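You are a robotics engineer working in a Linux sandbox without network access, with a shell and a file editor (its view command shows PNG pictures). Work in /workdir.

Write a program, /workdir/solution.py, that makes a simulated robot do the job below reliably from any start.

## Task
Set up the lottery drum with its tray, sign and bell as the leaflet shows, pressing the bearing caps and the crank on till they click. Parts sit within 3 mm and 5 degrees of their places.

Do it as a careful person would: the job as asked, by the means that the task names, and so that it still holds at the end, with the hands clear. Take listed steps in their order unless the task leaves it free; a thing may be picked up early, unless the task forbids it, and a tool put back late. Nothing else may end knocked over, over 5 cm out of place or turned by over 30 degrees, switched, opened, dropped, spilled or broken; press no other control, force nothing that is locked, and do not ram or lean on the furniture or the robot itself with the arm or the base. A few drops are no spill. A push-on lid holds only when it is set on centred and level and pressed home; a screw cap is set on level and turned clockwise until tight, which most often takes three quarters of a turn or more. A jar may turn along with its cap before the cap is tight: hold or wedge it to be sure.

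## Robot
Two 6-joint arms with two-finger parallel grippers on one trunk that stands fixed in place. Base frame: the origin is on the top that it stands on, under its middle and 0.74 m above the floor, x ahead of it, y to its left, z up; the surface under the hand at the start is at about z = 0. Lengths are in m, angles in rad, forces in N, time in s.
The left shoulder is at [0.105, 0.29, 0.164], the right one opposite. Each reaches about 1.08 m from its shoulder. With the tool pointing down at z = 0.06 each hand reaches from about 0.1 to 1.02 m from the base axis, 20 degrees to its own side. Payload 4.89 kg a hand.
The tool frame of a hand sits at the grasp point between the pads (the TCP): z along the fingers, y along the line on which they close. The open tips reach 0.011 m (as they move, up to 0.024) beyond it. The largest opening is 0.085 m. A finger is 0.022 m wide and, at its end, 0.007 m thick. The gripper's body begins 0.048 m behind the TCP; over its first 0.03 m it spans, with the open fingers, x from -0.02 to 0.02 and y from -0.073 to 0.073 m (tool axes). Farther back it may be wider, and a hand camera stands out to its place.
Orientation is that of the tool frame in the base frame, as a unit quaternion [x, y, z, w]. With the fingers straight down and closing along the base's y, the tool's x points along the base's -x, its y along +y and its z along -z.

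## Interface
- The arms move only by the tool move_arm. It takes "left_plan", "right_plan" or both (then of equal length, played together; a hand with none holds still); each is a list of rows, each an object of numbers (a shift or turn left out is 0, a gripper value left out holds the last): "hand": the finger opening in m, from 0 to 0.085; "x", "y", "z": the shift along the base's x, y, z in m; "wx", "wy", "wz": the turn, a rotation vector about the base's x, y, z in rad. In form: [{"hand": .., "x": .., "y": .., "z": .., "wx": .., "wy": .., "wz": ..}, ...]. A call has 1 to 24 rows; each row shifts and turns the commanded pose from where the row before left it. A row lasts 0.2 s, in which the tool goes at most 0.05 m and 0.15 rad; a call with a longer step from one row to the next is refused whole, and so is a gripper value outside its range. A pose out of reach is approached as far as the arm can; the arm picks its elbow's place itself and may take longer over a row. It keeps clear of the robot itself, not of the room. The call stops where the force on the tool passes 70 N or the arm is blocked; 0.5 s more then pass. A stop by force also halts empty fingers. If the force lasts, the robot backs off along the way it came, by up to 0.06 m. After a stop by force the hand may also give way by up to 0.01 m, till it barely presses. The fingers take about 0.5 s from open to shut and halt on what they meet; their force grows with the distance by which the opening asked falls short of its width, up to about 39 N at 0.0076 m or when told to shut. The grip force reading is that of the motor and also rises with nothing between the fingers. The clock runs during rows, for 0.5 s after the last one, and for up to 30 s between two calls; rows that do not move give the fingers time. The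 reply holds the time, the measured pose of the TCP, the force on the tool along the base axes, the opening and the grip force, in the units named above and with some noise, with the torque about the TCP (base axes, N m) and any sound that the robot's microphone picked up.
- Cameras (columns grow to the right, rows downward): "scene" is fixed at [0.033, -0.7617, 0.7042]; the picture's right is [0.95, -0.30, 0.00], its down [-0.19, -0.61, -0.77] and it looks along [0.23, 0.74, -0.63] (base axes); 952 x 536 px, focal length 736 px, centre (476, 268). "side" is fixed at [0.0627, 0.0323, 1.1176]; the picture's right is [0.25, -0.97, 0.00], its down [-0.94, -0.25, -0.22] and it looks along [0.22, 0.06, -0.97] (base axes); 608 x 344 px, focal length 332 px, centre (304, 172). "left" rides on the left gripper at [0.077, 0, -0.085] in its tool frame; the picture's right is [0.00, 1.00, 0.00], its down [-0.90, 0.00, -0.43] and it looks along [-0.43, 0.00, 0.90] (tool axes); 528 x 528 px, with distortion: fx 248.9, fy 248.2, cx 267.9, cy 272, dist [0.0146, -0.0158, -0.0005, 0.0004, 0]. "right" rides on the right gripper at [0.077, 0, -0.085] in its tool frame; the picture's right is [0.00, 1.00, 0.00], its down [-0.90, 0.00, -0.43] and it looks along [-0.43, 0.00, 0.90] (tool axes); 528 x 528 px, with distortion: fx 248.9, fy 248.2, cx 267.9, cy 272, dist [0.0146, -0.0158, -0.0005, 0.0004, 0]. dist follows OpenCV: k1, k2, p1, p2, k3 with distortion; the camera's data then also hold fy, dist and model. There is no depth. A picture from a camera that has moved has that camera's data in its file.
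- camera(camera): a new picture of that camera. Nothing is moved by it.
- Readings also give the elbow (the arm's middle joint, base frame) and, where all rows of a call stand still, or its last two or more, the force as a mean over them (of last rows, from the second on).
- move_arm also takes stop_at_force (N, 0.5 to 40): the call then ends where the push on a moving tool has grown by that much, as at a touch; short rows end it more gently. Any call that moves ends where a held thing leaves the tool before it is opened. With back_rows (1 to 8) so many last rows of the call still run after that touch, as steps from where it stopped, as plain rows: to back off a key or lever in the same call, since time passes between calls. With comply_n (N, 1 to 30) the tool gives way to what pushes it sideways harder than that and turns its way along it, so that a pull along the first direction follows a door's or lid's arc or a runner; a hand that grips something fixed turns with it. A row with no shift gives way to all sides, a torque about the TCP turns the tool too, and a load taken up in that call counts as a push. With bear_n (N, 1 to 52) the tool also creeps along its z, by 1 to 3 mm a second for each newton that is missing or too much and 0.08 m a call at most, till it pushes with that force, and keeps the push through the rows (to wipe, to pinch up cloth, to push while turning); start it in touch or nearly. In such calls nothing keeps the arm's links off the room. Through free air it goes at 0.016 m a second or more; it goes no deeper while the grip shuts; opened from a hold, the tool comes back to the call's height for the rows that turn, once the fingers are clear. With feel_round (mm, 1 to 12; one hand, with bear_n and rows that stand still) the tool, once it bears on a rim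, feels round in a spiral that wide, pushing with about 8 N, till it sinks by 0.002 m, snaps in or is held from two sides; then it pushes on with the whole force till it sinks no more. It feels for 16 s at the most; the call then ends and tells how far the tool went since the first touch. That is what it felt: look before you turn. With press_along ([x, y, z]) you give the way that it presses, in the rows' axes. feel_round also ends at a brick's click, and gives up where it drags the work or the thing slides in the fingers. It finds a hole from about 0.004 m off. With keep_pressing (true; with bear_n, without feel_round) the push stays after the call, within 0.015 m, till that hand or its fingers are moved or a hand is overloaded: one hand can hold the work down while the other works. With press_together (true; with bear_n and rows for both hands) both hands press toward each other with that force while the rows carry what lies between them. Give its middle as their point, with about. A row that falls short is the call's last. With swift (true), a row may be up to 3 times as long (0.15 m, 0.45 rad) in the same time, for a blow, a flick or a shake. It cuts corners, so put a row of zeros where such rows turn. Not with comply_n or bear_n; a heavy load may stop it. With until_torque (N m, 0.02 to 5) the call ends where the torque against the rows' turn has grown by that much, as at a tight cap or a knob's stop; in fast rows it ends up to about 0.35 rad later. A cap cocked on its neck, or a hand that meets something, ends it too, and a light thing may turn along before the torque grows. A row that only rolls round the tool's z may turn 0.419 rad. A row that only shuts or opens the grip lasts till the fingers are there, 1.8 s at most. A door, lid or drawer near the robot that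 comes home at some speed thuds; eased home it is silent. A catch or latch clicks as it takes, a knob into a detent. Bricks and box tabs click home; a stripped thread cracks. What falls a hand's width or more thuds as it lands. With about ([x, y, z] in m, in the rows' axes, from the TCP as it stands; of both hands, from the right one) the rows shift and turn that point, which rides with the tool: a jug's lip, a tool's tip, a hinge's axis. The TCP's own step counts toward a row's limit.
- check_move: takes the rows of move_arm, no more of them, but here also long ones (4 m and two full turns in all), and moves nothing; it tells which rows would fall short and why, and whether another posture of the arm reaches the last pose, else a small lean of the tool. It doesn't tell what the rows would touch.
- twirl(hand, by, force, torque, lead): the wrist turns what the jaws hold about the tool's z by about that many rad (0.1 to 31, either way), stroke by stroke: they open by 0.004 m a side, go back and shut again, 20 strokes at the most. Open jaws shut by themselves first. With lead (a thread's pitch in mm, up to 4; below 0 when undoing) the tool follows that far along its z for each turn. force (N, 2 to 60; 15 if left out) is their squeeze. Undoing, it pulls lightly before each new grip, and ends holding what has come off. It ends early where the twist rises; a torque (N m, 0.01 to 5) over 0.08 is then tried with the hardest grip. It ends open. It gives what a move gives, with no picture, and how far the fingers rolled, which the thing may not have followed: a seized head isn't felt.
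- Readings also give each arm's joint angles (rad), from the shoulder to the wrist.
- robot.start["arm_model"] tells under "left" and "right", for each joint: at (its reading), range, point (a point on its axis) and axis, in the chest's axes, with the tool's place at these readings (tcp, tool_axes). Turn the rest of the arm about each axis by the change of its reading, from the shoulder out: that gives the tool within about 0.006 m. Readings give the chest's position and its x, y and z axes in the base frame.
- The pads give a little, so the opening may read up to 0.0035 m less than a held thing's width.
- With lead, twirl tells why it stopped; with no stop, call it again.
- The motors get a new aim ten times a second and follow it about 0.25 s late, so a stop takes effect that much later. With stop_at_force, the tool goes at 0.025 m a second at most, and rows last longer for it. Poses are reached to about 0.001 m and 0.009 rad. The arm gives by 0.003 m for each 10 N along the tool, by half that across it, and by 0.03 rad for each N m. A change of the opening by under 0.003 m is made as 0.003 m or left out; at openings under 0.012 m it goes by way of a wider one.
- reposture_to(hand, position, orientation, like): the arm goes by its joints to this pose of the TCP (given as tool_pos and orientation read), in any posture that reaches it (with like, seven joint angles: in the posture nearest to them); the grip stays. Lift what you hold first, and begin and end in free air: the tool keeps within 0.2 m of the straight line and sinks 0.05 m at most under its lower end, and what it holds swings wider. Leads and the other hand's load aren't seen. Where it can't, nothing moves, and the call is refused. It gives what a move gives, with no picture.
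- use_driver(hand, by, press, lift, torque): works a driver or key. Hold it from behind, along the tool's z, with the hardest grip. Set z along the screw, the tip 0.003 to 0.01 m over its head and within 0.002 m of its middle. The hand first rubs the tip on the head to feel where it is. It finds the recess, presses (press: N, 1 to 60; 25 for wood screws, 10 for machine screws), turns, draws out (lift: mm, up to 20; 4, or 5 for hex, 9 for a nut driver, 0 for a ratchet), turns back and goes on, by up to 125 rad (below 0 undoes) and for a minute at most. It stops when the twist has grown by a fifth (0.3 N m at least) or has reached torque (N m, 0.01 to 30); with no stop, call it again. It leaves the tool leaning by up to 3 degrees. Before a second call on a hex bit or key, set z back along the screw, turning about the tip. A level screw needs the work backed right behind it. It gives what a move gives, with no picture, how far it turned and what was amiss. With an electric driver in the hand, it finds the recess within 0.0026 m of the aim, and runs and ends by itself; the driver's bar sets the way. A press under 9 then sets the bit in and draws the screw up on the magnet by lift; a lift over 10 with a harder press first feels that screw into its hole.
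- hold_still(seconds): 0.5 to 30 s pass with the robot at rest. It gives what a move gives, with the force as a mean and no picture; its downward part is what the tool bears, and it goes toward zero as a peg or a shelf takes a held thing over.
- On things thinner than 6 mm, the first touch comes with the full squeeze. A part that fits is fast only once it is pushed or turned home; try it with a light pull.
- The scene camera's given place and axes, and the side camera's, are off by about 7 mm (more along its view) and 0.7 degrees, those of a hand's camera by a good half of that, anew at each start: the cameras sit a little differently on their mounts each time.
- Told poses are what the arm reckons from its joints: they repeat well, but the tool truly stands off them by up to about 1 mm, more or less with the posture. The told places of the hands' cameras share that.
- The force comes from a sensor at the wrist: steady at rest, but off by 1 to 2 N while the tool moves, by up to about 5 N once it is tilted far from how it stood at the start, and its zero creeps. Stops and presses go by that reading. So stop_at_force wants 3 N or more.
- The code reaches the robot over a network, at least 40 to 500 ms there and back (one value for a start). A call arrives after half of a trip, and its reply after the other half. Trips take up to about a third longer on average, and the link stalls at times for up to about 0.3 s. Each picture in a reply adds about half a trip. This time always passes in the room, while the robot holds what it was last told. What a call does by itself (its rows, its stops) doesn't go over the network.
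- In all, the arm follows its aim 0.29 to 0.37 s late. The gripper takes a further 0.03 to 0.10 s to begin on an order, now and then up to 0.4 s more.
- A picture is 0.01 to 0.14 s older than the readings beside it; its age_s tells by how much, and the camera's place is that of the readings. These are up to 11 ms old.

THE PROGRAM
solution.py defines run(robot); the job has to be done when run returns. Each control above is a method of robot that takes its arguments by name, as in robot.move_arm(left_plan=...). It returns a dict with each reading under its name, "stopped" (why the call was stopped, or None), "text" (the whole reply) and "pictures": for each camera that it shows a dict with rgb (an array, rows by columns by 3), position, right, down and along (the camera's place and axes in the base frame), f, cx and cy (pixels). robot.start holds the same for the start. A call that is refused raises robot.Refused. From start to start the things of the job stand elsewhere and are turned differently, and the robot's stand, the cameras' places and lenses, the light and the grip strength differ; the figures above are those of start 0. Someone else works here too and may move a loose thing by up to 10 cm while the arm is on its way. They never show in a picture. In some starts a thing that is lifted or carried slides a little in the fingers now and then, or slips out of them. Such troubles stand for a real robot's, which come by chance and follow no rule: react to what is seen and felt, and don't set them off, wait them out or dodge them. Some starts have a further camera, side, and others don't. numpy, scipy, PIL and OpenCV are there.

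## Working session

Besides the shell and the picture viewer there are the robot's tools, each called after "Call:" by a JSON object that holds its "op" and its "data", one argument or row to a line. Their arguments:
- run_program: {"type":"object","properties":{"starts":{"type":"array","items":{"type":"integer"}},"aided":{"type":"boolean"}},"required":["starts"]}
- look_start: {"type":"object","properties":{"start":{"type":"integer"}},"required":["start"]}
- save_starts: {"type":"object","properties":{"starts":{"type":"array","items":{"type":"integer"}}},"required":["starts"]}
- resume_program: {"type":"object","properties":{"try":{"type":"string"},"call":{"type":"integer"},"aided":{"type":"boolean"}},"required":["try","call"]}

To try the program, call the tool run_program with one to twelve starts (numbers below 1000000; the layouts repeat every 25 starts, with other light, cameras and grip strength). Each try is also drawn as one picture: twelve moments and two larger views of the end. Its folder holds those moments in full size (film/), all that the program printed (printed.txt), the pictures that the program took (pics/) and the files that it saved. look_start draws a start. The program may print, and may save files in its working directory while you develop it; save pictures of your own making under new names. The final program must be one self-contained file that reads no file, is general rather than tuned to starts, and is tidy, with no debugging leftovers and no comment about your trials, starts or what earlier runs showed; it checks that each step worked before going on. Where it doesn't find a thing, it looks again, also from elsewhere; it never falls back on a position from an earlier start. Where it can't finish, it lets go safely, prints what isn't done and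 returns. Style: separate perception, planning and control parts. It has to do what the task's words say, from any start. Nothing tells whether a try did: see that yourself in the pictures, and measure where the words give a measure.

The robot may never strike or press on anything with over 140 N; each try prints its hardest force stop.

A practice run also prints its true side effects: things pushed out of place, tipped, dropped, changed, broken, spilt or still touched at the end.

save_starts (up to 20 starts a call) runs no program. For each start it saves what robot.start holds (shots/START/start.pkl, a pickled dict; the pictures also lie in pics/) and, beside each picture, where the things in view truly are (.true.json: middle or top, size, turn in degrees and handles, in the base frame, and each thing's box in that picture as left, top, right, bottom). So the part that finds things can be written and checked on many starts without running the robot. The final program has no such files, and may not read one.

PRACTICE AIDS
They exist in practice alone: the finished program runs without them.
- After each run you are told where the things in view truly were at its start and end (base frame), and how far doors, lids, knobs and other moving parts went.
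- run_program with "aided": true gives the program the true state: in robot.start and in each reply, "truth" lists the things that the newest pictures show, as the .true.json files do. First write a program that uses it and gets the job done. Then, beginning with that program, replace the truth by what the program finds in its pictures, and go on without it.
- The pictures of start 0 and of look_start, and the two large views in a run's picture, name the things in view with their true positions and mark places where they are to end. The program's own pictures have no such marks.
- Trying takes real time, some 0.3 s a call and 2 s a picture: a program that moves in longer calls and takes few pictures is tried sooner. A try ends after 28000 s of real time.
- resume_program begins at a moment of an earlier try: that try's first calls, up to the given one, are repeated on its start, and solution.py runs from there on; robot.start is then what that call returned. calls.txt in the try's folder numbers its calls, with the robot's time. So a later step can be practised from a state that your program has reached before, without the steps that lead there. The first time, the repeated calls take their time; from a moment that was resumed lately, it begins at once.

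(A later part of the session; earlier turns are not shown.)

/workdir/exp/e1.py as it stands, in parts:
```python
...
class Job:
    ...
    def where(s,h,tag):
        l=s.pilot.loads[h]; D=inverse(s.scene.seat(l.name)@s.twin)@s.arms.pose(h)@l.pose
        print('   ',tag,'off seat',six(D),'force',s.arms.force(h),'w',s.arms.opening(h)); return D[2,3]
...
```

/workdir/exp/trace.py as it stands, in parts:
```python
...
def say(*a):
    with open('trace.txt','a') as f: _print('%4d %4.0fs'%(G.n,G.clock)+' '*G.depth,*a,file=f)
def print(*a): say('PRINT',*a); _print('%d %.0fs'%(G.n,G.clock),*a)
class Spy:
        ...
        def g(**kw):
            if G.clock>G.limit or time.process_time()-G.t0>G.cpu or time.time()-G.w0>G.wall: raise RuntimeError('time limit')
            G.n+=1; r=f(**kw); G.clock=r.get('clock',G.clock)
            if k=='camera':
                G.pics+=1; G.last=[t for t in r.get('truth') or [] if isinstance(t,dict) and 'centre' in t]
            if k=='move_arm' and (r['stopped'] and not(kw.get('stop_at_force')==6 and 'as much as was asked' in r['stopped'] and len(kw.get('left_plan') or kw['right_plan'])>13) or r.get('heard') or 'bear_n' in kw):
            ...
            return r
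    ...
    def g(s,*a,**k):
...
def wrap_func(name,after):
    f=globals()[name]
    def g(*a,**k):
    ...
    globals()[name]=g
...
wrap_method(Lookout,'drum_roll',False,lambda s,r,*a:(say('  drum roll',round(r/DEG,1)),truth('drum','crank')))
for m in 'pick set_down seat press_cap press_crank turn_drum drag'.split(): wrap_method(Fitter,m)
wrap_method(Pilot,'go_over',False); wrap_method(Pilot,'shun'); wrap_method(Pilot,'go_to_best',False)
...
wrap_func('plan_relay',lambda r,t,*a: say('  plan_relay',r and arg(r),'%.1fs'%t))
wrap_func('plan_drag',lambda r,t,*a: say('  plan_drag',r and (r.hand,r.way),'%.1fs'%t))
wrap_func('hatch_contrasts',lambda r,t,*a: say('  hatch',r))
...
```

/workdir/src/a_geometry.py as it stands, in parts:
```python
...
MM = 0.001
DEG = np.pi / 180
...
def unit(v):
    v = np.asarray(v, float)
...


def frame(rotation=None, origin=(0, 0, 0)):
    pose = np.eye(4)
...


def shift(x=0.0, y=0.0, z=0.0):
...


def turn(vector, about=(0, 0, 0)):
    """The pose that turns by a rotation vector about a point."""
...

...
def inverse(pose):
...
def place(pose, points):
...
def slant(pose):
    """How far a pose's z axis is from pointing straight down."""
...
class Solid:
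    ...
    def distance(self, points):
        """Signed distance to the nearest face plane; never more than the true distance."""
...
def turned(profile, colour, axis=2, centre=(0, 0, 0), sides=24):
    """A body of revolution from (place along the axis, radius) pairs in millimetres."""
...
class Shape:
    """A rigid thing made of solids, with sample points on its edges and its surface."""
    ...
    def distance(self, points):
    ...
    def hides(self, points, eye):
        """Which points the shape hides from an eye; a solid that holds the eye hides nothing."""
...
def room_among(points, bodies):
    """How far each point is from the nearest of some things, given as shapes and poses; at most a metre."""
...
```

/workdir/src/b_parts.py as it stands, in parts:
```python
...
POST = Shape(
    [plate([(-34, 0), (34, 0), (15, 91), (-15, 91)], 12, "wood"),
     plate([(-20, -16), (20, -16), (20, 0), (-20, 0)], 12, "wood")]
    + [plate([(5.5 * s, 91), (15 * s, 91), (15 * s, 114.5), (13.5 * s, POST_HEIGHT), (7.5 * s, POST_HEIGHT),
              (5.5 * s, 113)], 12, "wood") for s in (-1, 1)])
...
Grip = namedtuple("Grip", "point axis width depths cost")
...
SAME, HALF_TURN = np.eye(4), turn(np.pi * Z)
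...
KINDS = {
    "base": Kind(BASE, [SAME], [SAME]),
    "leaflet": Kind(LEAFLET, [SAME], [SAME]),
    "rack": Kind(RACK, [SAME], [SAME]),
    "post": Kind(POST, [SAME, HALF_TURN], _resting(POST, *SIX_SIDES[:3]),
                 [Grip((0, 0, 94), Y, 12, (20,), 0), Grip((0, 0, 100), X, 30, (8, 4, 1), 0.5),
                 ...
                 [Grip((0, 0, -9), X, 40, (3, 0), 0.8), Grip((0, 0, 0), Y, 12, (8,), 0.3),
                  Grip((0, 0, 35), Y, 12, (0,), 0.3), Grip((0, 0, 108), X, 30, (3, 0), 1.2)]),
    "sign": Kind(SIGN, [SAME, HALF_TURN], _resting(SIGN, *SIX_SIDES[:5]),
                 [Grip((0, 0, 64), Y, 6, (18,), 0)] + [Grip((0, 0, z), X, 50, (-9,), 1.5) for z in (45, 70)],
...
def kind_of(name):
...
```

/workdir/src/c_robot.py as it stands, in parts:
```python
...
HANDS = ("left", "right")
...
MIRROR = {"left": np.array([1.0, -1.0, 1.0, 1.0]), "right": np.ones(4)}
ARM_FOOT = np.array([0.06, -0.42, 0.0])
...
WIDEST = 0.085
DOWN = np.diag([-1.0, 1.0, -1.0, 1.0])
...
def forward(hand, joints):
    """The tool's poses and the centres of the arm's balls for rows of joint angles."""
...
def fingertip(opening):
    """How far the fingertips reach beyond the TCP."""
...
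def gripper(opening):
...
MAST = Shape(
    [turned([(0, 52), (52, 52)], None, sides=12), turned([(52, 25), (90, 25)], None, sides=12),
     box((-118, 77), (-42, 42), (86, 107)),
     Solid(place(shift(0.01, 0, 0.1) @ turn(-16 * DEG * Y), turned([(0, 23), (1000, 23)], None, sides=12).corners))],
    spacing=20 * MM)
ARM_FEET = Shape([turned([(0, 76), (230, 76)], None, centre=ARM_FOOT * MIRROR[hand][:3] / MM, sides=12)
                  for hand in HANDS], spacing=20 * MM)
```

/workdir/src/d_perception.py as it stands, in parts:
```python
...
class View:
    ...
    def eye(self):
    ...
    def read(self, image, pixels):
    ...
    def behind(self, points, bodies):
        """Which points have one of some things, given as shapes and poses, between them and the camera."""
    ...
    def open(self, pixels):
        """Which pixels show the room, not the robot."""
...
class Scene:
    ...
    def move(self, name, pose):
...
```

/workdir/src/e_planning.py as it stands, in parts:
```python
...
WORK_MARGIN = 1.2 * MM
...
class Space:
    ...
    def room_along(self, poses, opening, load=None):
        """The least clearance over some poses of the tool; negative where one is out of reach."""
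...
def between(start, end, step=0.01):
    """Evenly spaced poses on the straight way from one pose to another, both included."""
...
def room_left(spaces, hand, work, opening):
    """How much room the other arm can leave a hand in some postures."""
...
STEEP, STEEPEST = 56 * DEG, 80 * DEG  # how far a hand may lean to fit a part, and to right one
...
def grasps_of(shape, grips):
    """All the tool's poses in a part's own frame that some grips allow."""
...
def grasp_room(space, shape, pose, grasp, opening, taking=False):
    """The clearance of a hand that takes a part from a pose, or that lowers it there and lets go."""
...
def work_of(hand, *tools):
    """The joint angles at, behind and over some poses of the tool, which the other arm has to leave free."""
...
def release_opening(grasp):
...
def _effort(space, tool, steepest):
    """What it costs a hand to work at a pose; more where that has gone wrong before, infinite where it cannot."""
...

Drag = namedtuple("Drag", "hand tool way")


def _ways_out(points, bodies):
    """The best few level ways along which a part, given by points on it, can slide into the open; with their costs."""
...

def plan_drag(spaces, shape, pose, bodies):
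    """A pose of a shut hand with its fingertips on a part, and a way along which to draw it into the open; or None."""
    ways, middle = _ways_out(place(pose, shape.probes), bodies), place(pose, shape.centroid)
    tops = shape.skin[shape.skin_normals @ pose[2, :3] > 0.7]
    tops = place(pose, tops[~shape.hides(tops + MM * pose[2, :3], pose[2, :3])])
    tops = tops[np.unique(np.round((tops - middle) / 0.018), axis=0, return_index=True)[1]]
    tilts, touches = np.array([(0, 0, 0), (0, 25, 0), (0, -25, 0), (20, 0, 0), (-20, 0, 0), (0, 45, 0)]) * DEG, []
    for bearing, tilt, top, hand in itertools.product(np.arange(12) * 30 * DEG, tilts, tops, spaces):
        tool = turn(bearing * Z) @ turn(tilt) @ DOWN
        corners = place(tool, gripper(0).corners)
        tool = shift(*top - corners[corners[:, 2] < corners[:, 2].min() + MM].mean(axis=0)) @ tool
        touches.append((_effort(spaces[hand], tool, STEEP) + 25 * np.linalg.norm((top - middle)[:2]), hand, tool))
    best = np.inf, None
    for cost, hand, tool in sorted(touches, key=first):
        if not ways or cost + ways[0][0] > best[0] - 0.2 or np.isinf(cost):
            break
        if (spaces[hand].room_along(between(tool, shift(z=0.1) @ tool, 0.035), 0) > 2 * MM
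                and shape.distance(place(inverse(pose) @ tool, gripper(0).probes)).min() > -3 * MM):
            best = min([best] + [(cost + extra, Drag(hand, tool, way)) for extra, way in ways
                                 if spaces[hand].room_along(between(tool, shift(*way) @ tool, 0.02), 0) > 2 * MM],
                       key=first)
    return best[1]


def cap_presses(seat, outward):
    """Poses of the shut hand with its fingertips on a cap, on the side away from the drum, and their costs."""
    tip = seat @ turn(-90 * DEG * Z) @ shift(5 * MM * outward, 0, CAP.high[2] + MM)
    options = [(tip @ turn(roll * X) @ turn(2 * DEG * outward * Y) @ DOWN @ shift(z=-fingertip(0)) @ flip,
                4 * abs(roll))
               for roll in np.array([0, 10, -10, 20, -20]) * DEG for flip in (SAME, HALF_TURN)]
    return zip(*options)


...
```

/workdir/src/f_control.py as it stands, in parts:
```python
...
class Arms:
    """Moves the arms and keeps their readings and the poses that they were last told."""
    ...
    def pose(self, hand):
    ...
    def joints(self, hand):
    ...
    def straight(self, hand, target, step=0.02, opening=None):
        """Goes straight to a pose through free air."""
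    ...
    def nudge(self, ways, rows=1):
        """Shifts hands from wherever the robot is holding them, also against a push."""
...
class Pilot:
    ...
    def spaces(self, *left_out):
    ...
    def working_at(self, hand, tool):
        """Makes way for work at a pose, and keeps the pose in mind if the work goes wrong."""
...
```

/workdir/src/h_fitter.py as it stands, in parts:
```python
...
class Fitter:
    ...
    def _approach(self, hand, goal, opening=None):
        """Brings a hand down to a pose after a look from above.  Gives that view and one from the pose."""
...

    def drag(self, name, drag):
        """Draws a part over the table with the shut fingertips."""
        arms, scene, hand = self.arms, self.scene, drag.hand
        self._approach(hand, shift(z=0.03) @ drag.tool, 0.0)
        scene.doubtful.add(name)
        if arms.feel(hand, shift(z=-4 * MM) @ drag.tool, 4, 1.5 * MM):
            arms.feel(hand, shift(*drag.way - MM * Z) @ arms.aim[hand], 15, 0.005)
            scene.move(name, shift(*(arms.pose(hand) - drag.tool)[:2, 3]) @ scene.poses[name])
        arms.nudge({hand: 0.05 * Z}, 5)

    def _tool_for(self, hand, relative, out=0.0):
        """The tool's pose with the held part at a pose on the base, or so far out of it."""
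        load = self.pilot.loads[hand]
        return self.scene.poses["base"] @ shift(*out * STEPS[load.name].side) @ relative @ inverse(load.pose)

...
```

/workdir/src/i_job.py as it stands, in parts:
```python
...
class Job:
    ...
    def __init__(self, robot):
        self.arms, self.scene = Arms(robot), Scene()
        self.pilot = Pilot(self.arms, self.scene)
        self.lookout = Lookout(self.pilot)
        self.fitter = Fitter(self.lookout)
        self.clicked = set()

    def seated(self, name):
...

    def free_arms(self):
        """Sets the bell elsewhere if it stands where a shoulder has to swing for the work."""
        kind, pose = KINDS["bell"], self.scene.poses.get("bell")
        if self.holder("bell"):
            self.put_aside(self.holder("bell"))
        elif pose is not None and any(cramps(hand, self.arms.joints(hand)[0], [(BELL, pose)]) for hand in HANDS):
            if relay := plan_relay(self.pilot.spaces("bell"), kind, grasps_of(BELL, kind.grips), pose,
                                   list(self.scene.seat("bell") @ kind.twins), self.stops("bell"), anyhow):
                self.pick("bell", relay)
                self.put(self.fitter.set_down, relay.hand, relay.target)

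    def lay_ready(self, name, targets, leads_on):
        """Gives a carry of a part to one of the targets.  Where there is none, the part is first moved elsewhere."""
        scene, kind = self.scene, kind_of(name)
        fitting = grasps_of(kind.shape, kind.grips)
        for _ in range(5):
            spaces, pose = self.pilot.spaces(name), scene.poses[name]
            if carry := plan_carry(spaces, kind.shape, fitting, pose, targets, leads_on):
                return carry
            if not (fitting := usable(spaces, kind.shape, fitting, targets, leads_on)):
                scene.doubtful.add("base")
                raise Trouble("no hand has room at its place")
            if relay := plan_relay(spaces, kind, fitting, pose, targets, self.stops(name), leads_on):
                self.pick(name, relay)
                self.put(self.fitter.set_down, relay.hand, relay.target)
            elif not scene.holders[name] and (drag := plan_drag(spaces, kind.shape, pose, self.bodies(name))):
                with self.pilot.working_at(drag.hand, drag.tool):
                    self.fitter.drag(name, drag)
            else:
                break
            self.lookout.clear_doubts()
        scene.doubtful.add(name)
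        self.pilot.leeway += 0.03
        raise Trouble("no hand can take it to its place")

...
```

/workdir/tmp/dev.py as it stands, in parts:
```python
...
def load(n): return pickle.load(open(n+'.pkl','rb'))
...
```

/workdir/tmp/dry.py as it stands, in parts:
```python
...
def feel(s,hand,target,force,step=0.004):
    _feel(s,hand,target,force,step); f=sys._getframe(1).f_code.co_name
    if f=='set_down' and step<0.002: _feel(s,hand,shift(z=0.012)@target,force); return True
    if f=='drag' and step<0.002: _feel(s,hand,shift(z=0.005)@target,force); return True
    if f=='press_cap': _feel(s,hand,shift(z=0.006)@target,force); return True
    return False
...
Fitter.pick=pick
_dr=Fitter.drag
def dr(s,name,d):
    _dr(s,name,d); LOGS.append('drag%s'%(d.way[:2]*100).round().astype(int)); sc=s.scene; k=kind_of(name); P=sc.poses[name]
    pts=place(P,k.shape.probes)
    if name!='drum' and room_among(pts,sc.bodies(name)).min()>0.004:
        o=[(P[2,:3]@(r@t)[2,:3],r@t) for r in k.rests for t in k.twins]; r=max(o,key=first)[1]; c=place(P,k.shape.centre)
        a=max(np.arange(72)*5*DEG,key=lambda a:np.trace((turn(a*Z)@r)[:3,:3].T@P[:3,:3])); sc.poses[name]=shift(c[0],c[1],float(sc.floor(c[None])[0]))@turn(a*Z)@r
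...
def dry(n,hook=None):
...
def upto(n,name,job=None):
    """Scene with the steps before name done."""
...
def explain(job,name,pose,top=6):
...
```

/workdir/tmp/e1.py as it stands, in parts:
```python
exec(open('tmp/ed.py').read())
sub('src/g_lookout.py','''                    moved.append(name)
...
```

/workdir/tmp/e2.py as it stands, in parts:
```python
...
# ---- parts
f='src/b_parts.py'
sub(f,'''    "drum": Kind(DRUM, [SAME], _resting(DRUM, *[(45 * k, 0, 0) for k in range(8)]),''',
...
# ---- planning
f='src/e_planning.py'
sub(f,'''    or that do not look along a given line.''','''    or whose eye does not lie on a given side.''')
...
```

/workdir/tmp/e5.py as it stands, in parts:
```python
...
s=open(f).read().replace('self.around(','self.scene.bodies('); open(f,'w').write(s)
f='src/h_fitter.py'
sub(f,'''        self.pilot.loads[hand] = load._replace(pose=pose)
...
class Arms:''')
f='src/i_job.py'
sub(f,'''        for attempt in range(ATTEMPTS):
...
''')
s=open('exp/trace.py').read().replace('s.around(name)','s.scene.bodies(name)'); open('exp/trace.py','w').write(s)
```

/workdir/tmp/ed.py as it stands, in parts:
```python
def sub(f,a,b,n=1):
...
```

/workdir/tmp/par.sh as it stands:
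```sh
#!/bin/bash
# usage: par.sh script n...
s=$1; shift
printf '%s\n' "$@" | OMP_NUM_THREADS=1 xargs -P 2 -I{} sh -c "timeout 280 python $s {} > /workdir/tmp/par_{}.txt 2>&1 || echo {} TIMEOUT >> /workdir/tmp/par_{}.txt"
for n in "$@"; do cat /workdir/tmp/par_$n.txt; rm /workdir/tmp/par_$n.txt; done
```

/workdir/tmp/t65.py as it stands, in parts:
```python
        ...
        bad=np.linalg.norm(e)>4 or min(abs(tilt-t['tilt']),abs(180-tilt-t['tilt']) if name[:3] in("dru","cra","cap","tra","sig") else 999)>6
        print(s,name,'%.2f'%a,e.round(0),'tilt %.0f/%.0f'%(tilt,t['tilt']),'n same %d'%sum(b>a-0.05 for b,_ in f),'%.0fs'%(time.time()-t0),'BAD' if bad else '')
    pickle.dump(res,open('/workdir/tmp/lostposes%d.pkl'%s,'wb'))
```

```bash
cd /workdir && cat > tmp/phys.py <<'EOF'
# small rigid body settle for plausible fallen poses
def planes_of(shape,pose):
    out=[]
    for s in shape.solids:
        n=s.normals@pose[:3,:3].T; c=place(pose,s.corners); out.append((n,s.offsets-n@pose[:3,3],c.min(0),c.max(0)))
    return out
@functools.lru_cache(None)
def rim(shape):
    p=np.vstack([shape.corners]+[np.linspace(a,b,2+int(np.linalg.norm(b-a)/0.004)) for s in shape.solids for a,b,*_ in s.edges]); return p[np.unique(np.round(p/0.003),axis=0,return_index=True)[1]]
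DIRS=unit(np.random.default_rng(1).normal(size=(7,3))); DIRS=np.vstack([DIRS,-DIRS])
def settle(shape,pose,bodies,walls,v=(0,0,0),w=(0,0,0),R=None,kick=0,pusher=None,steps=1200,mu=0.6):
    dt=0.002; com=shape.centroid; q=shape.skin-com; I=0.75*(np.eye(3)*np.mean((q**2).sum(1))-q.T@q/len(q)); Ii=np.linalg.inv(I)
    S=[s for sh,p in bodies for s in planes_of(sh,p)]; lo=np.array([s[2] for s in S]); hi=np.array([s[3] for s in S])
    E=np.vstack([place(p,rim(sh)) for sh,p in bodies]); PL=np.array([(0,0,1,0)]+list(walls),float)
    loc=rim(shape)-com; c=place(pose,com); Rm=pose[:3,:3].copy(); v=np.array(v,float); w=np.array(w,float); still=0; rad=np.linalg.norm(loc,axis=1).max(); hist=[]
    for it in range(steps):
        v[2]-=9.81*dt; sp=np.linalg.norm(v); v*=min(1,1.3/max(sp,1e-9)); m=0.001+(min(sp,1.3)+np.linalg.norm(w)*rad)*dt
        P=loc@Rm.T+c; a,b=P.min(0)-m,P.max(0)+m; C=[]
        def add(p,n,d,u=np.zeros(3)):
            if len(p)>5: k=np.unique((p@DIRS.T-3*d[:,None]).argmax(0)); p,n,d=p[k],n[k],d[k]
            if len(p): C.append(np.c_[p,n,d,np.tile(u,(len(p),1))])
        for pl in PL:
            d=P@pl[:3]+pl[3]; k=d<m
            if k.any(): add(P[k],np.tile(pl[:3],(k.sum(),1)),d[k])
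        sets=[([S[i] for i in np.flatnonzero((lo<b).all(1)&(hi>a).all(1))],E,np.zeros(3))]
        if pusher:
            T,u=pusher(it*dt)
            if T is not None: sets.append((planes_of(gripper(0),T)[:4],place(T,rim(gripper(0))),u))
        for ss,EE,u in sets:
            for n,o,*_ in ss:
                D=P@n.T+o; d=D.max(1); k=d<m
                if k.any(): add(P[k],n[D[k].argmax(1)],d[k],u)
            if ss:
                e=EE[(EE>a).all(1)&(EE<b).all(1)]
                if len(e):
                    l=(e-c)@Rm+com
                    for s in shape.solids:
                        D=l@s.normals.T+s.offsets; d=D.max(1); k=d<m
                        if k.any(): add(e[k],-s.normals[D[k].argmax(1)]@Rm.T,d[k],u)
        if C:
            C=np.vstack(C); r=C[:,:3]-c; n=C[:,3:6]; d=C[:,6]; t1=unit(np.cross(n,(0.31,0.53,0.79))); B=np.stack([n,t1,np.cross(n,t1)],1)
            J=np.concatenate([B,np.cross(r[:,None],B)],2).reshape(-1,6); Mi=np.eye(6); Mi[3:,3:]=Rm@Ii@Rm.T; MJ=Mi@J.T
            bias=np.zeros((len(C),3)); bias[:,0]=np.where(d>0,d/dt,np.maximum(0.1*np.minimum(d+2e-4,0)/dt,-0.05)); bb=J@np.r_[v,w]+(bias-np.einsum('nij,nj->ni',B,C[:,7:])).ravel()
            A=J@MJ; step=1/np.linalg.eigvals(MJ@J).real.max(); lam=np.zeros(len(J)); y=lam
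            for j in range(30):
                x=(y-step*(A@y+bb)).reshape(-1,3); x[:,0]=np.maximum(x[:,0],0); tn=np.hypot(x[:,1],x[:,2])+1e-12; x[:,1:]*=np.minimum(1,mu*x[:,0]/tn)[:,None]; x=x.ravel(); y=x+j/(j+3)*(x-lam); lam=x
            dv=MJ@lam; v+=dv[:3]; w+=dv[3:]; w*=0.99
            if kick and dv[2]>0.3: w+=R.normal(size=3)*kick/rad; v+=R.normal(size=3)*kick*0.5+(0,0,kick); kick=0
        c=c+v*dt; Rm=cv2.Rodrigues(w*dt)[0]@Rm
        hist.append(loc[::17]@Rm.T+c)
        if it>60 and np.abs(hist[-1]-hist[-50]).max()<0.0004 and not(pusher and T is not None): break
    return frame(Rm,c-Rm@com)
EOF
cat > tmp/t91.py <<'EOF'
exec(open('/workdir/tmp/dry.py').read()); exec(open('/workdir/tmp/phys.py').read())
n=int(sys.argv[1]); ROUTES={}
_play=Arms.play
def play(s,plans,opening=None,**o):
    if sys._getframe(1).f_code.co_name=='follow':
        for h,ps in plans.items():
            l=JOB.pilot.loads[h]
            if l and l.name not in ROUTES: ROUTES[l.name]=([p@l.pose for p in [s.aim[h]]+ps],dict(JOB.scene.poses),dict(JOB.scene.holders),JOB.scene.bodies(),{k:s.joints(k) for k in HANDS})
    return _play(s,plans,opening,**o)
Arms.play=play
import io
with contextlib.redirect_stdout(io.StringIO()): dry(n)
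R=np.random.default_rng(n); out=[]; t=time.time()
FEET=Shape([turned([(0,74),(12,74),(20,62),(230,62)],None,centre=ARM_FOOT*MIRROR[h][:3]/MM,sides=16) for h in HANDS],spacing=0.03)
for name,(ps,poses,holders,bodies,q) in ROUTES.items():
    sh=kind_of(name).shape
    for k in range(4):
        i=int((k+R.uniform())/4*(len(ps)-1)); v=(ps[i+1]-ps[i])[:3,3]/0.2
        P=settle(sh,ps[i],bodies+[(MAST,SAME),(FEET,SAME)],JOB.scene.walls,v,R.normal(size=3)*1.5,R,kick=0.15)
        out.append((n,name,P,poses,holders))
pickle.dump(out,open('/workdir/tmp/sim/fallen%d.pkl'%n,'wb'))
print(n,'%.0fs'%(time.time()-t),*['%s:%.0f/%.0f'%(o[1][:2],np.arccos(np.clip(o[2][2,2],-1,1))/DEG,place(o[2],kind_of(o[1]).shape.corners)[:,2].min()*1e3) for o in out])
EOF
mkdir -p tmp/sim; tmp/par.sh tmp/t91.py 15 3
```

```text
15 6s po:91/22 po:91/22 po:100/0 po:84/22 po:101/-0 po:57/24 po:82/-0 po:90/22 tr:0/0 tr:0/22 tr:0/22 tr:0/22 dr:0/0 dr:0/0 dr:112/-0 dr:175/20 ca:0/-0 ca:90/-0 ca:90/-0 ca:90/-0 ca:0/-0 ca:0/-0 ca:0/22 ca:0/22 cr:90/-0 cr:90/-0 cr:88/-1 cr:56/-0 si:2/24 si:104/-0 si:90/-0 si:90/22 be:0/-0 be:0/-0 be:114/-0 be:53/22
3 7s po:22/24 po:23/24 po:0/22 po:90/22 po:106/0 po:90/24 po:90/24 po:90/22 tr:0/-0 tr:0/-0 tr:0/-0 tr:0/22 dr:45/0 dr:0/0 dr:119/-0 dr:88/-0 ca:0/0 ca:180/-0 ca:90/22 ca:90/22 ca:0/-0 ca:90/-0 ca:0/22 ca:90/22 cr:90/-0 cr:90/22 cr:90/-0 cr:90/-0 si:90/24 si:90/24 si:98/22 si:90/21 be:0/-0 be:0/-0 be:115/-0 be:84/-0
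```

```bash
cd /workdir && tmp/par.sh tmp/t91.py 0 1 2 4 5 6 7 8 9 10 11 12 13 14 16 17 18 19 20 21 22 23 | cut -c1-20 | tr '\n' ';'; cat > tmp/t92.py <<'EOF'
exec(open('/workdir/tmp/dry.py').read()); exec(open('/workdir/tmp/phys.py').read())
import io
np.set_printoptions(precision=2,suppress=True,linewidth=200)
def setup(n,k):
    _,name,P,poses,holders=pickle.load(open('/workdir/tmp/sim/fallen%d.pkl'%n,'rb'))[k]
    job=upto(n,name); sc=job.scene
    for a in poses: sc.add(a,poses[a],holders[a])
    sc.add(name,P); job.clicked={'cap 1','cap 2'}-{name}
    for h in HANDS:
        q=np.array((0.3,-0.25,1.4,1.15,np.pi/2,0)); job.arms.straight(h,forward(h,q)[0][0])
    return job,name,P
def near(job,name,P):
    pts=place(P,kind_of(name).shape.probes); B={a:(kind_of(a).shape,p) for a,p in job.scene.poses.items() if a!=name}|{'mast':(MAST,SAME),'feet':(ARM_FEET,SAME)}
    return ','.join('%s%.0f'%(a.replace(' ','_')+':',d*1e3) for a,b in B.items() for d in [room_among(pts,[b]).min()] if d<0.025)
if sys.argv[0].endswith('t92.py'):
  for a in sys.argv[1:]:
    n,_,only=a.partition(':'); n=int(n)
    for k in map(int,only.split(',')) if only else range(36):
        job,name,P=setup(n,k); kind=kind_of(name); t=time.time(); sp=job.pilot.spaces(name)
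        every=grasps_of(kind.shape,[*kind.grips,*kind.spares])
        ok=any(grasp_room(sp[h],kind.shape,P,g,release_opening(g),True)>WORK_MARGIN and room_left(sp,h,work_of(h,P@g.tool),release_opening(g))>5*MM for g in sorted(every,key=lambda g:slant(P@g.tool)) if slant(P@g.tool)<STEEPEST for h in HANDS)
        res='grasp' if ok else 'DRAG' if plan_drag(sp,kind.shape,P,job.bodies(name)) else 'NONE'
        print('%d:%d'%(n,k),name.replace(' ','_'),res,'tilt %.0f'%(np.arccos(np.clip(P[2,2],-1,1))/DEG),place(P,kind.shape.centre),near(job,name,P),'%.0fs'%(time.time()-t),flush=True)
EOF
```

```text
0 6s po:0/24 po:94/-;1 7s po:104/-0 po:91;2 8s po:0/24 po:102/;4 7s po:91/22 po:102;5 6s po:20/24 po:24/;6 6s po:102/-0 po:24;7 7s po:0/24 po:91/2;8 7s po:28/24 po:93/;9 7s po:102/-0 po:74;10 6s po:27/24 po:90;11 7s po:91/22 po:3/;12 7s po:91/22 po:91;13 6s po:100/20 po:2;14 7s po:102/-0 po:7;16 7s po:102/1 po:91;17 5s po:21/24 po:92;18 7s po:9/24 po:91/;19 6s po:91/22 po:89;20 6s po:91/22 po:70;21 5s be:101/-0 be:1;22 6s po:21/24 po:27;23 6s po:0/24 po:24/;
```

```bash
cd /workdir && tmp/par.sh tmp/t92.py $(seq 0 23) > tmp/class0.txt; awk '{print $2,$3}' tmp/class0.txt | sed 's/_[12]//' | sort | uniq -c; grep -v grasp tmp/class0.txt
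```

```text
      3 bell DRAG
      1 bell NONE
     92 bell grasp
      7 cap DRAG
    185 cap grasp
      8 crank DRAG
     88 crank grasp
     96 drum grasp
      4 post DRAG
    188 post grasp
      2 sign DRAG
     94 sign grasp
      2 tray DRAG
     94 tray grasp
1:11 tray DRAG tilt 88 [ 0.27 -0.01  0.05] base:0,post_1:15,post_2:10 1s
2:6 post_2 DRAG tilt 96 [0.43 0.2  0.02] leaflet:11,base:1,rack:11 2s
2:19 cap_1 DRAG tilt 90 [0.43 0.04 0.01] base:1 3s
3:18 cap_1 DRAG tilt 90 [ 0.3  -0.    0.03] base:-0,post_1:24,tray:9 2s
4:35 bell NONE tilt 100 [ 0.35 -0.01  0.04] base:-0,post_1:0,drum:2,tray:5 11s
5:27 crank DRAG tilt 90 [ 0.29 -0.1   0.01]  2s
7:2 post_1 DRAG tilt 90 [0.29 0.28 0.01] post_2:12,sign:21,rack:0 2s
7:26 crank DRAG tilt 61 [ 0.26 -0.13  0.02] base:0 2s
9:7 post_2 DRAG tilt 90 [ 0.18 -0.04  0.03] base:-0,post_1:10 3s
9:25 crank DRAG tilt 90 [ 0.32 -0.16  0.01] base:-0,tray:22 2s
10:18 cap_1 DRAG tilt 0 [0.17 0.09 0.01] base:2 2s
10:26 crank DRAG tilt 90 [ 0.35 -0.08  0.03] base:-0,tray:6 2s
11:21 cap_2 DRAG tilt 90 [0.38 0.11 0.03] base:-0,tray:-0 2s
11:35 bell DRAG tilt 101 [ 0.49 -0.07  0.02] leaflet:9,base:4 5s
12:26 crank DRAG tilt 88 [ 0.3  -0.    0.03] base:-1,post_1:8,tray:7 2s
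17:27 crank DRAG tilt 90 [ 0.38 -0.19  0.01] base:9 2s
17:34 bell DRAG tilt 101 [0.41 0.09 0.02] base:-0,sign:15 5s
18:31 sign DRAG tilt 90 [0.47 0.12 0.01] leaflet:22,base:14,rack:5 3s
18:35 bell DRAG tilt 92 [ 0.33 -0.02  0.04] base:0,post_1:1,sign:14,drum:9,tray:1 6s
19:23 cap_2 DRAG tilt 180 [ 0.25 -0.    0.03] base:-0,post_2:11,drum:19,tray:18 4s
20:19 cap_1 DRAG tilt 90 [0.38 0.23 0.03] base:-0,post_1:19,tray:4 4s
20:26 crank DRAG tilt 88 [0.25 0.03 0.01] base:20 2s
20:31 sign DRAG tilt 81 [0.4  0.23 0.03] base:1,post_1:10,drum:25,tray:1 3s
21:11 post_2 DRAG tilt 77 [ 0.25 -0.04  0.04] base:-0,post_1:-0 3s
21:31 crank DRAG tilt 61 [0.43 0.15 0.02] leaflet:7,sign:19,rack:0 2s
22:10 tray DRAG tilt 95 [0.41 0.03 0.05] base:-0,post_2:0 1s
22:21 cap_2 DRAG tilt 0 [0.38 0.12 0.01] base:0,rack:20 2s
```

```bash
cd /workdir && python - <<'EOF'
exec(open('tmp/ed.py').read())
s=open('src/e_planning.py').read()
a=s.index('def plan_drag('); b=s.index('def cap_presses(')
s=s[:a]+'''def _touches(shape, pose, side):
    """Poses of the shut hand with its fingertips on a part or, for a level side, just beside it; with their costs."""
    facing, middle = side @ pose[:3, :3], place(pose, shape.centroid)
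    slopes = np.arccos(np.clip(shape.skin_normals @ facing, -1, 1))
    picks = np.flatnonzero((slopes < 45 * DEG) & ~shape.hides(shape.skin + MM * facing, facing))
    picks = picks[np.argsort(slopes[picks])]
    picks = picks[np.unique(np.round((place(pose, shape.skin[picks]) - middle) / 0.018), axis=0, return_index=True)[1]]
    points = place(pose, shape.skin[picks])
    costs = 25 * np.linalg.norm(np.cross(points - middle, side), axis=1) + 2 * slopes[picks]
    if side is not Z:
        points[:, 2] = np.maximum(points[:, 2] - 6 * MM, place(pose, shape.corners)[:, 2].min() + 3 * MM)
    tilts = np.array([(0, 0, 0), (0, 25, 0), (0, -25, 0), (20, 0, 0), (-20, 0, 0), (0, 45, 0)]) * DEG
    for bearing, tilt in itertools.product(np.arange(12) * 30 * DEG, tilts):
        tool = turn(bearing * Z) @ turn(tilt) @ DOWN
        corners = place(tool, gripper(0).corners)
        tip = corners[corners[:, 2] < corners[:, 2].min() + MM].mean(axis=0)
        if side is not Z:
            tip -= side * (((tip - corners[corners[:, 2] < tip[2] + 0.012]) @ side).max() + 3 * MM)
        yield from zip(costs, [shift(*point - tip) @ tool for point in points])


def plan_shove(spaces, shape, pose, bodies, earlier):
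    """How a shut hand can draw or push a part into the open, if it can unlike earlier tries at this place; or None."""
    ways, middle = _ways_out(place(pose, shape.probes), bodies), place(pose, shape.centroid)
    earlier = [shove for shove in earlier if np.linalg.norm(shove.middle - middle) < 0.02]

    def repeats(way, pushing):
        return sum(0.5 + 0.7 * (unit(way) @ unit(shove.way) > 0.9) for shove in earlier if shove.pushing == pushing)

    families = [(False, Z, [(extra + repeats(way, False), way) for extra, way in ways])] * bool(ways)
    for extra, way in ways:
        way = way * min(LONGEST_PUSH / np.linalg.norm(way), 1)
        families.append((True, -unit(way), [(extra + 0.4 + repeats(way, True), way)]))
    touches = [(cost + _effort(spaces[hand], tool, STEEP), hand, tool, pushing, sorted(choice, key=first))
               for pushing, side, choice in families for cost, tool in _touches(shape, pose, side) for hand in spaces]
    best = np.inf, None
    for cost, hand, tool, pushing, choice in sorted(touches, key=lambda touch: touch[0] + touch[-1][0][0]):
        if cost + choice[0][0] >= best[0] - 0.2:
            break
        if (shape.distance(place(inverse(pose) @ tool, gripper(0).probes)).min() > (MM if pushing else -3 * MM)
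                and spaces[hand].room_along(between(tool, shift(z=0.1) @ tool, 0.035), 0) > 2 * MM):
            best = min([best] + [(cost + extra, Shove(hand, tool, way, pushing, middle)) for extra, way in choice
                                 if spaces[hand].room_along(between(tool, shift(*way) @ tool, 0.02), 0) > 2 * MM],
                       key=first)
    return best[1]


'''+s[b:]
s=s.replace('''Drag = namedtuple("Drag", "hand tool way")
''','''Shove = namedtuple("Shove", "hand tool way pushing middle")
LONGEST_PUSH = 0.07
''')
open('src/e_planning.py','w').write(s)
s=open('src/h_fitter.py').read()
a=s.index('    def drag('); b=s.index('    def _tool_for(')
s=s[:a]+'''    def shove(self, name, shove):
        """Slides a part along with the shut fingertips, which lie on it or push it from behind."""
        arms, scene, hand = self.arms, self.scene, shove.hand
        self._approach(hand, shift(z=0.03) @ shove.tool, 0.0)
        scene.doubtful.add(name)
        touched = arms.feel(hand, shift(z=0 if shove.pushing else -4 * MM) @ shove.tool, 4, 1.5 * MM)
        if touched or shove.pushing:
            arms.feel(hand, shift(*shove.way - touched * MM * Z) @ arms.aim[hand], 15 if touched else 5, 0.005)
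            scene.move(name, shift(*(arms.pose(hand) - shove.tool)[:2, 3]) @ scene.poses[name])
        arms.nudge({hand: 0.05 * Z}, 5)

'''+s[b:]
open('src/h_fitter.py','w').write(s)
sub('src/i_job.py','''            elif not scene.holders[name] and (drag := plan_drag(spaces, kind.shape, pose, self.bodies(name))):
                with self.pilot.working_at(drag.hand, drag.tool):
                    self.fitter.drag(name, drag)
            else:
                break
''','''            elif scene.holders[name] or not self.shove(name):
                break
''')
sub('src/i_job.py','''    def free_arms(self):''','''    def shove(self, name):
        """Slides a part that no hand can grip toward the open table.  Tells whether a hand could try that."""
        shove = plan_shove(self.pilot.spaces(name), kind_of(name).shape, self.scene.poses[name],
                           self.bodies(name), self.shoves)
        if shove:
            self.shoves.append(shove)
            with self.pilot.working_at(shove.hand, shove.tool):
                self.fitter.shove(name, shove)
        return bool(shove)

    def free_arms(self):''')
sub('src/i_job.py','''        self.clicked = set()
''','''        self.clicked, self.shoves = set(), []
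''')
sub('src/b_parts.py','''Grip((0, 0, 35), Y, 12, (0,), 0.3), Grip((0, 0, 108), X, 30, (3, 0), 1.2)]),''','''Grip((0, 0, 35), Y, 12, (0,), 0.3), Grip((0, 0, 108), X, 30, (3, 0), 1.2)]
                 + [Grip((0, 0, z), X, width, (4, 1), 1.4) for z, width in ((5, 67), (48, 51), (72, 41))]),''')
sub('exp/trace.py',"turn_drum drag'","turn_drum shove'")
sub('exp/trace.py',"""wrap_func('plan_drag',lambda r,t,*a: say('  plan_drag',r and (r.hand,r.way),""","""wrap_func('plan_shove',lambda r,t,*a: say('  plan_shove',r and (r.hand,r.way,r.pushing),""")
s=open('tmp/dry.py').read().replace("f=='drag' and step<0.002","f=='shove' and step<0.002 and not sys._getframe(1).f_locals['shove'].pushing").replace('Fitter.drag','Fitter.shove').replace("'drag%s'%(d.way[:2]*100).round().astype(int)","('push%s' if d.pushing else 'drag%s')%(d.way[:2]*100).round().astype(int)"); open('tmp/dry.py','w').write(s)
s=open('tmp/t92.py').read().replace("res='grasp' if ok else 'DRAG' if plan_drag(sp,kind.shape,P,job.bodies(name)) else 'NONE'","""res='grasp'; E=[]
        if not ok:
            for _ in range(4):
                d=plan_shove(sp,kind.shape,P,job.bodies(name),E)
                if not d: break
                E.append(d)
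            res='SHOVE '+' '.join('%s(%.0f,%.0f)'%('push' if d.pushing else 'drag',*d.way[:2]*100) for d in E) if E else 'NONE'""")
open('tmp/t92.py','w').write(s)
EOF
cat > tmp/t90.py <<'EOF'
exec(open('/workdir/tmp/dry.py').read())
np.set_printoptions(precision=3,suppress=True,linewidth=220)
poses,holders=pickle.load(open('tmp/s165.pkl','rb'))
job=upto(15,'post 2')
for n,p in poses.items(): job.scene.add(n,p,holders[n])
P=poses['post 2']
explain(job,'post 2',P,3); E=[]
for _ in range(5):
    t=time.time(); d=plan_shove(job.pilot.spaces('post 2'),POST,P,job.bodies('post 2'),E); E.append(d); print(d.hand,d.way,d.pushing, (inverse(P)@d.tool@shift(z=fingertip(0)))[:3,3],'%.1f'%(time.time()-t))
# true width at which the fingers meet the part, for all grasps
for name,k in KINDS.items():
    for g in [*k.grips,*k.spares]:
        W=[]
        for gr in grasps_of(k.shape,[g]):
            pts=place(inverse(gr.tool),np.vstack([k.shape.skin,k.shape.edge_points])); tip=fingertip(gr.width); m=(np.abs(pts[:,0])<0.011)&(pts[:,2]<tip)&(pts[:,2]>tip-0.038)
            if k.shape.distance(place(gr.tool,gripper(min(gr.width+0.02,WIDEST)).probes)).min()>2.5*MM: W.append(np.ptp(pts[m,1])*1e3-g.width)
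        if W and np.abs(W).max()>2.5: print(name,g.point,g.width,np.unique(np.round(W)))
EOF
python tmp/t90.py
```

```text
  left 129 reachable, 0 free; pans [-0.98  3.14]
     room -3 w67 slant 42 z [-0.6  0.4 -0.7] x [ 0.6 -0.4 -0.7] {'plane0': 28, 'base1': 27, 'sign3': -3, 'rack4': 4} {'base1': 27, 'sign3': -3, 'rack4': 6} other 40
     room -3 w67 slant 57 z [-0.7  0.5 -0.5] x [-0.5  0.3  0.8] {'plane0': 24, 'sign3': -3, 'rack4': 0} {'plane0': 26, 'sign3': -3, 'rack4': 2} other 30
     room -3 w41 slant 42 z [-0.6  0.4 -0.7] x [ 0.6 -0.4 -0.7] {'self': 0, 'sign3': -3} {'self': 11, 'sign3': -3} other -1
  right 216 reachable, 0 free; pans [-3.14  3.14]
     room 1 w41 slant 27 z [-0.4  0.3 -0.9] x [ 0.7 -0.5 -0.5] {'self': 24, 'sign3': 0, 'otherarm': 6} {'self': 25, 'sign3': 1, 'otherarm': 7} other 7
     room 1 w41 slant 27 z [-0.4  0.3 -0.9] x [ 0.7 -0.5 -0.5] {'self': 27, 'sign3': 0, 'otherarm': 7} {'self': 28, 'sign3': 1, 'otherarm': 9} other 8
     room -2 w51 slant 12 z [-0.2  0.1 -1. ] x [ 0.8 -0.5 -0.2] {'sign3': -2, 'rack4': 28, 'otherarm': 10} {'sign3': -2, 'otherarm': 10} other 10
right [-0.08  -0.139  0.   ] False [0.007 0.005 0.054] 2.8
right [ 0.164 -0.044  0.   ] False [0.007 0.005 0.054] 4.1
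right [0.061 0.035 0.   ] True [ 0.05  -0.005  0.012] 5.4
right [ 0.092 -0.092  0.   ] False [0.007 0.005 0.054] 3.7
right [-0.08  -0.139  0.   ] False [0.007 0.005 0.054] 9.0
post (0, 0, 100) 30 [ 0.  1.  2.  3.  5. 10.]
post (0, 0, 96) 30 [ 0.  1.  2.  3.  5.  7. 11.]
post (0, 0, -9) 40 [ 0. 25.]
post (0, 0, 48) 51 [ 0.  1.  2.  3.  5. 10.]
post (0, 0, 72) 41 [ 0.  1.  2.  3.  5. 10.]
drum (-42, 0, 0) 10 [-0.  5.  7.]
drum (-42, 0, 0) 10 [-0.  5.  7.]
drum (-42, 0, 0) 10 [-0.  5.  7.]
drum (-42, 0, 0) 10 [-0.  5.  7.]
crank (41, 0, -46.0) 22 [-0.  4.]
crank (9, 0, 0) 22 [-0.  1.  3.  4.  6.  7.]
crank (9, 0, 0) 22 [-0.  1.  3.  4.  6.  7.]
bell (0, 0, 56) 13 [1. 2. 3. 6.]
bell (0, 0, 56) 13 [1. 2. 3. 6. 7.]
bell (0, 0, 56) 13 [1. 2. 3. 6. 7.]
bell (0, 0, 56) 13 [1. 2. 3. 6. 7.]
bell (0, 0, 56) 13 [1. 2. 3. 7.]
bell (0, 0, 56) 13 [1. 2. 3. 6. 7.]
bell (0, 0, 56) 13 [1. 2. 3. 6. 7.]
bell (0, 0, 56) 13 [1. 2. 3. 6. 7.]
bell (0, 0, 56) 13 [1. 2. 3. 6.]
bell (0, 0, 56) 13 [1. 2. 3. 6. 8.]
bell (0, 0, 56) 13 [1. 2. 3. 6.]
bell (0, 0, 56) 13 [1. 2. 3. 6.]
```

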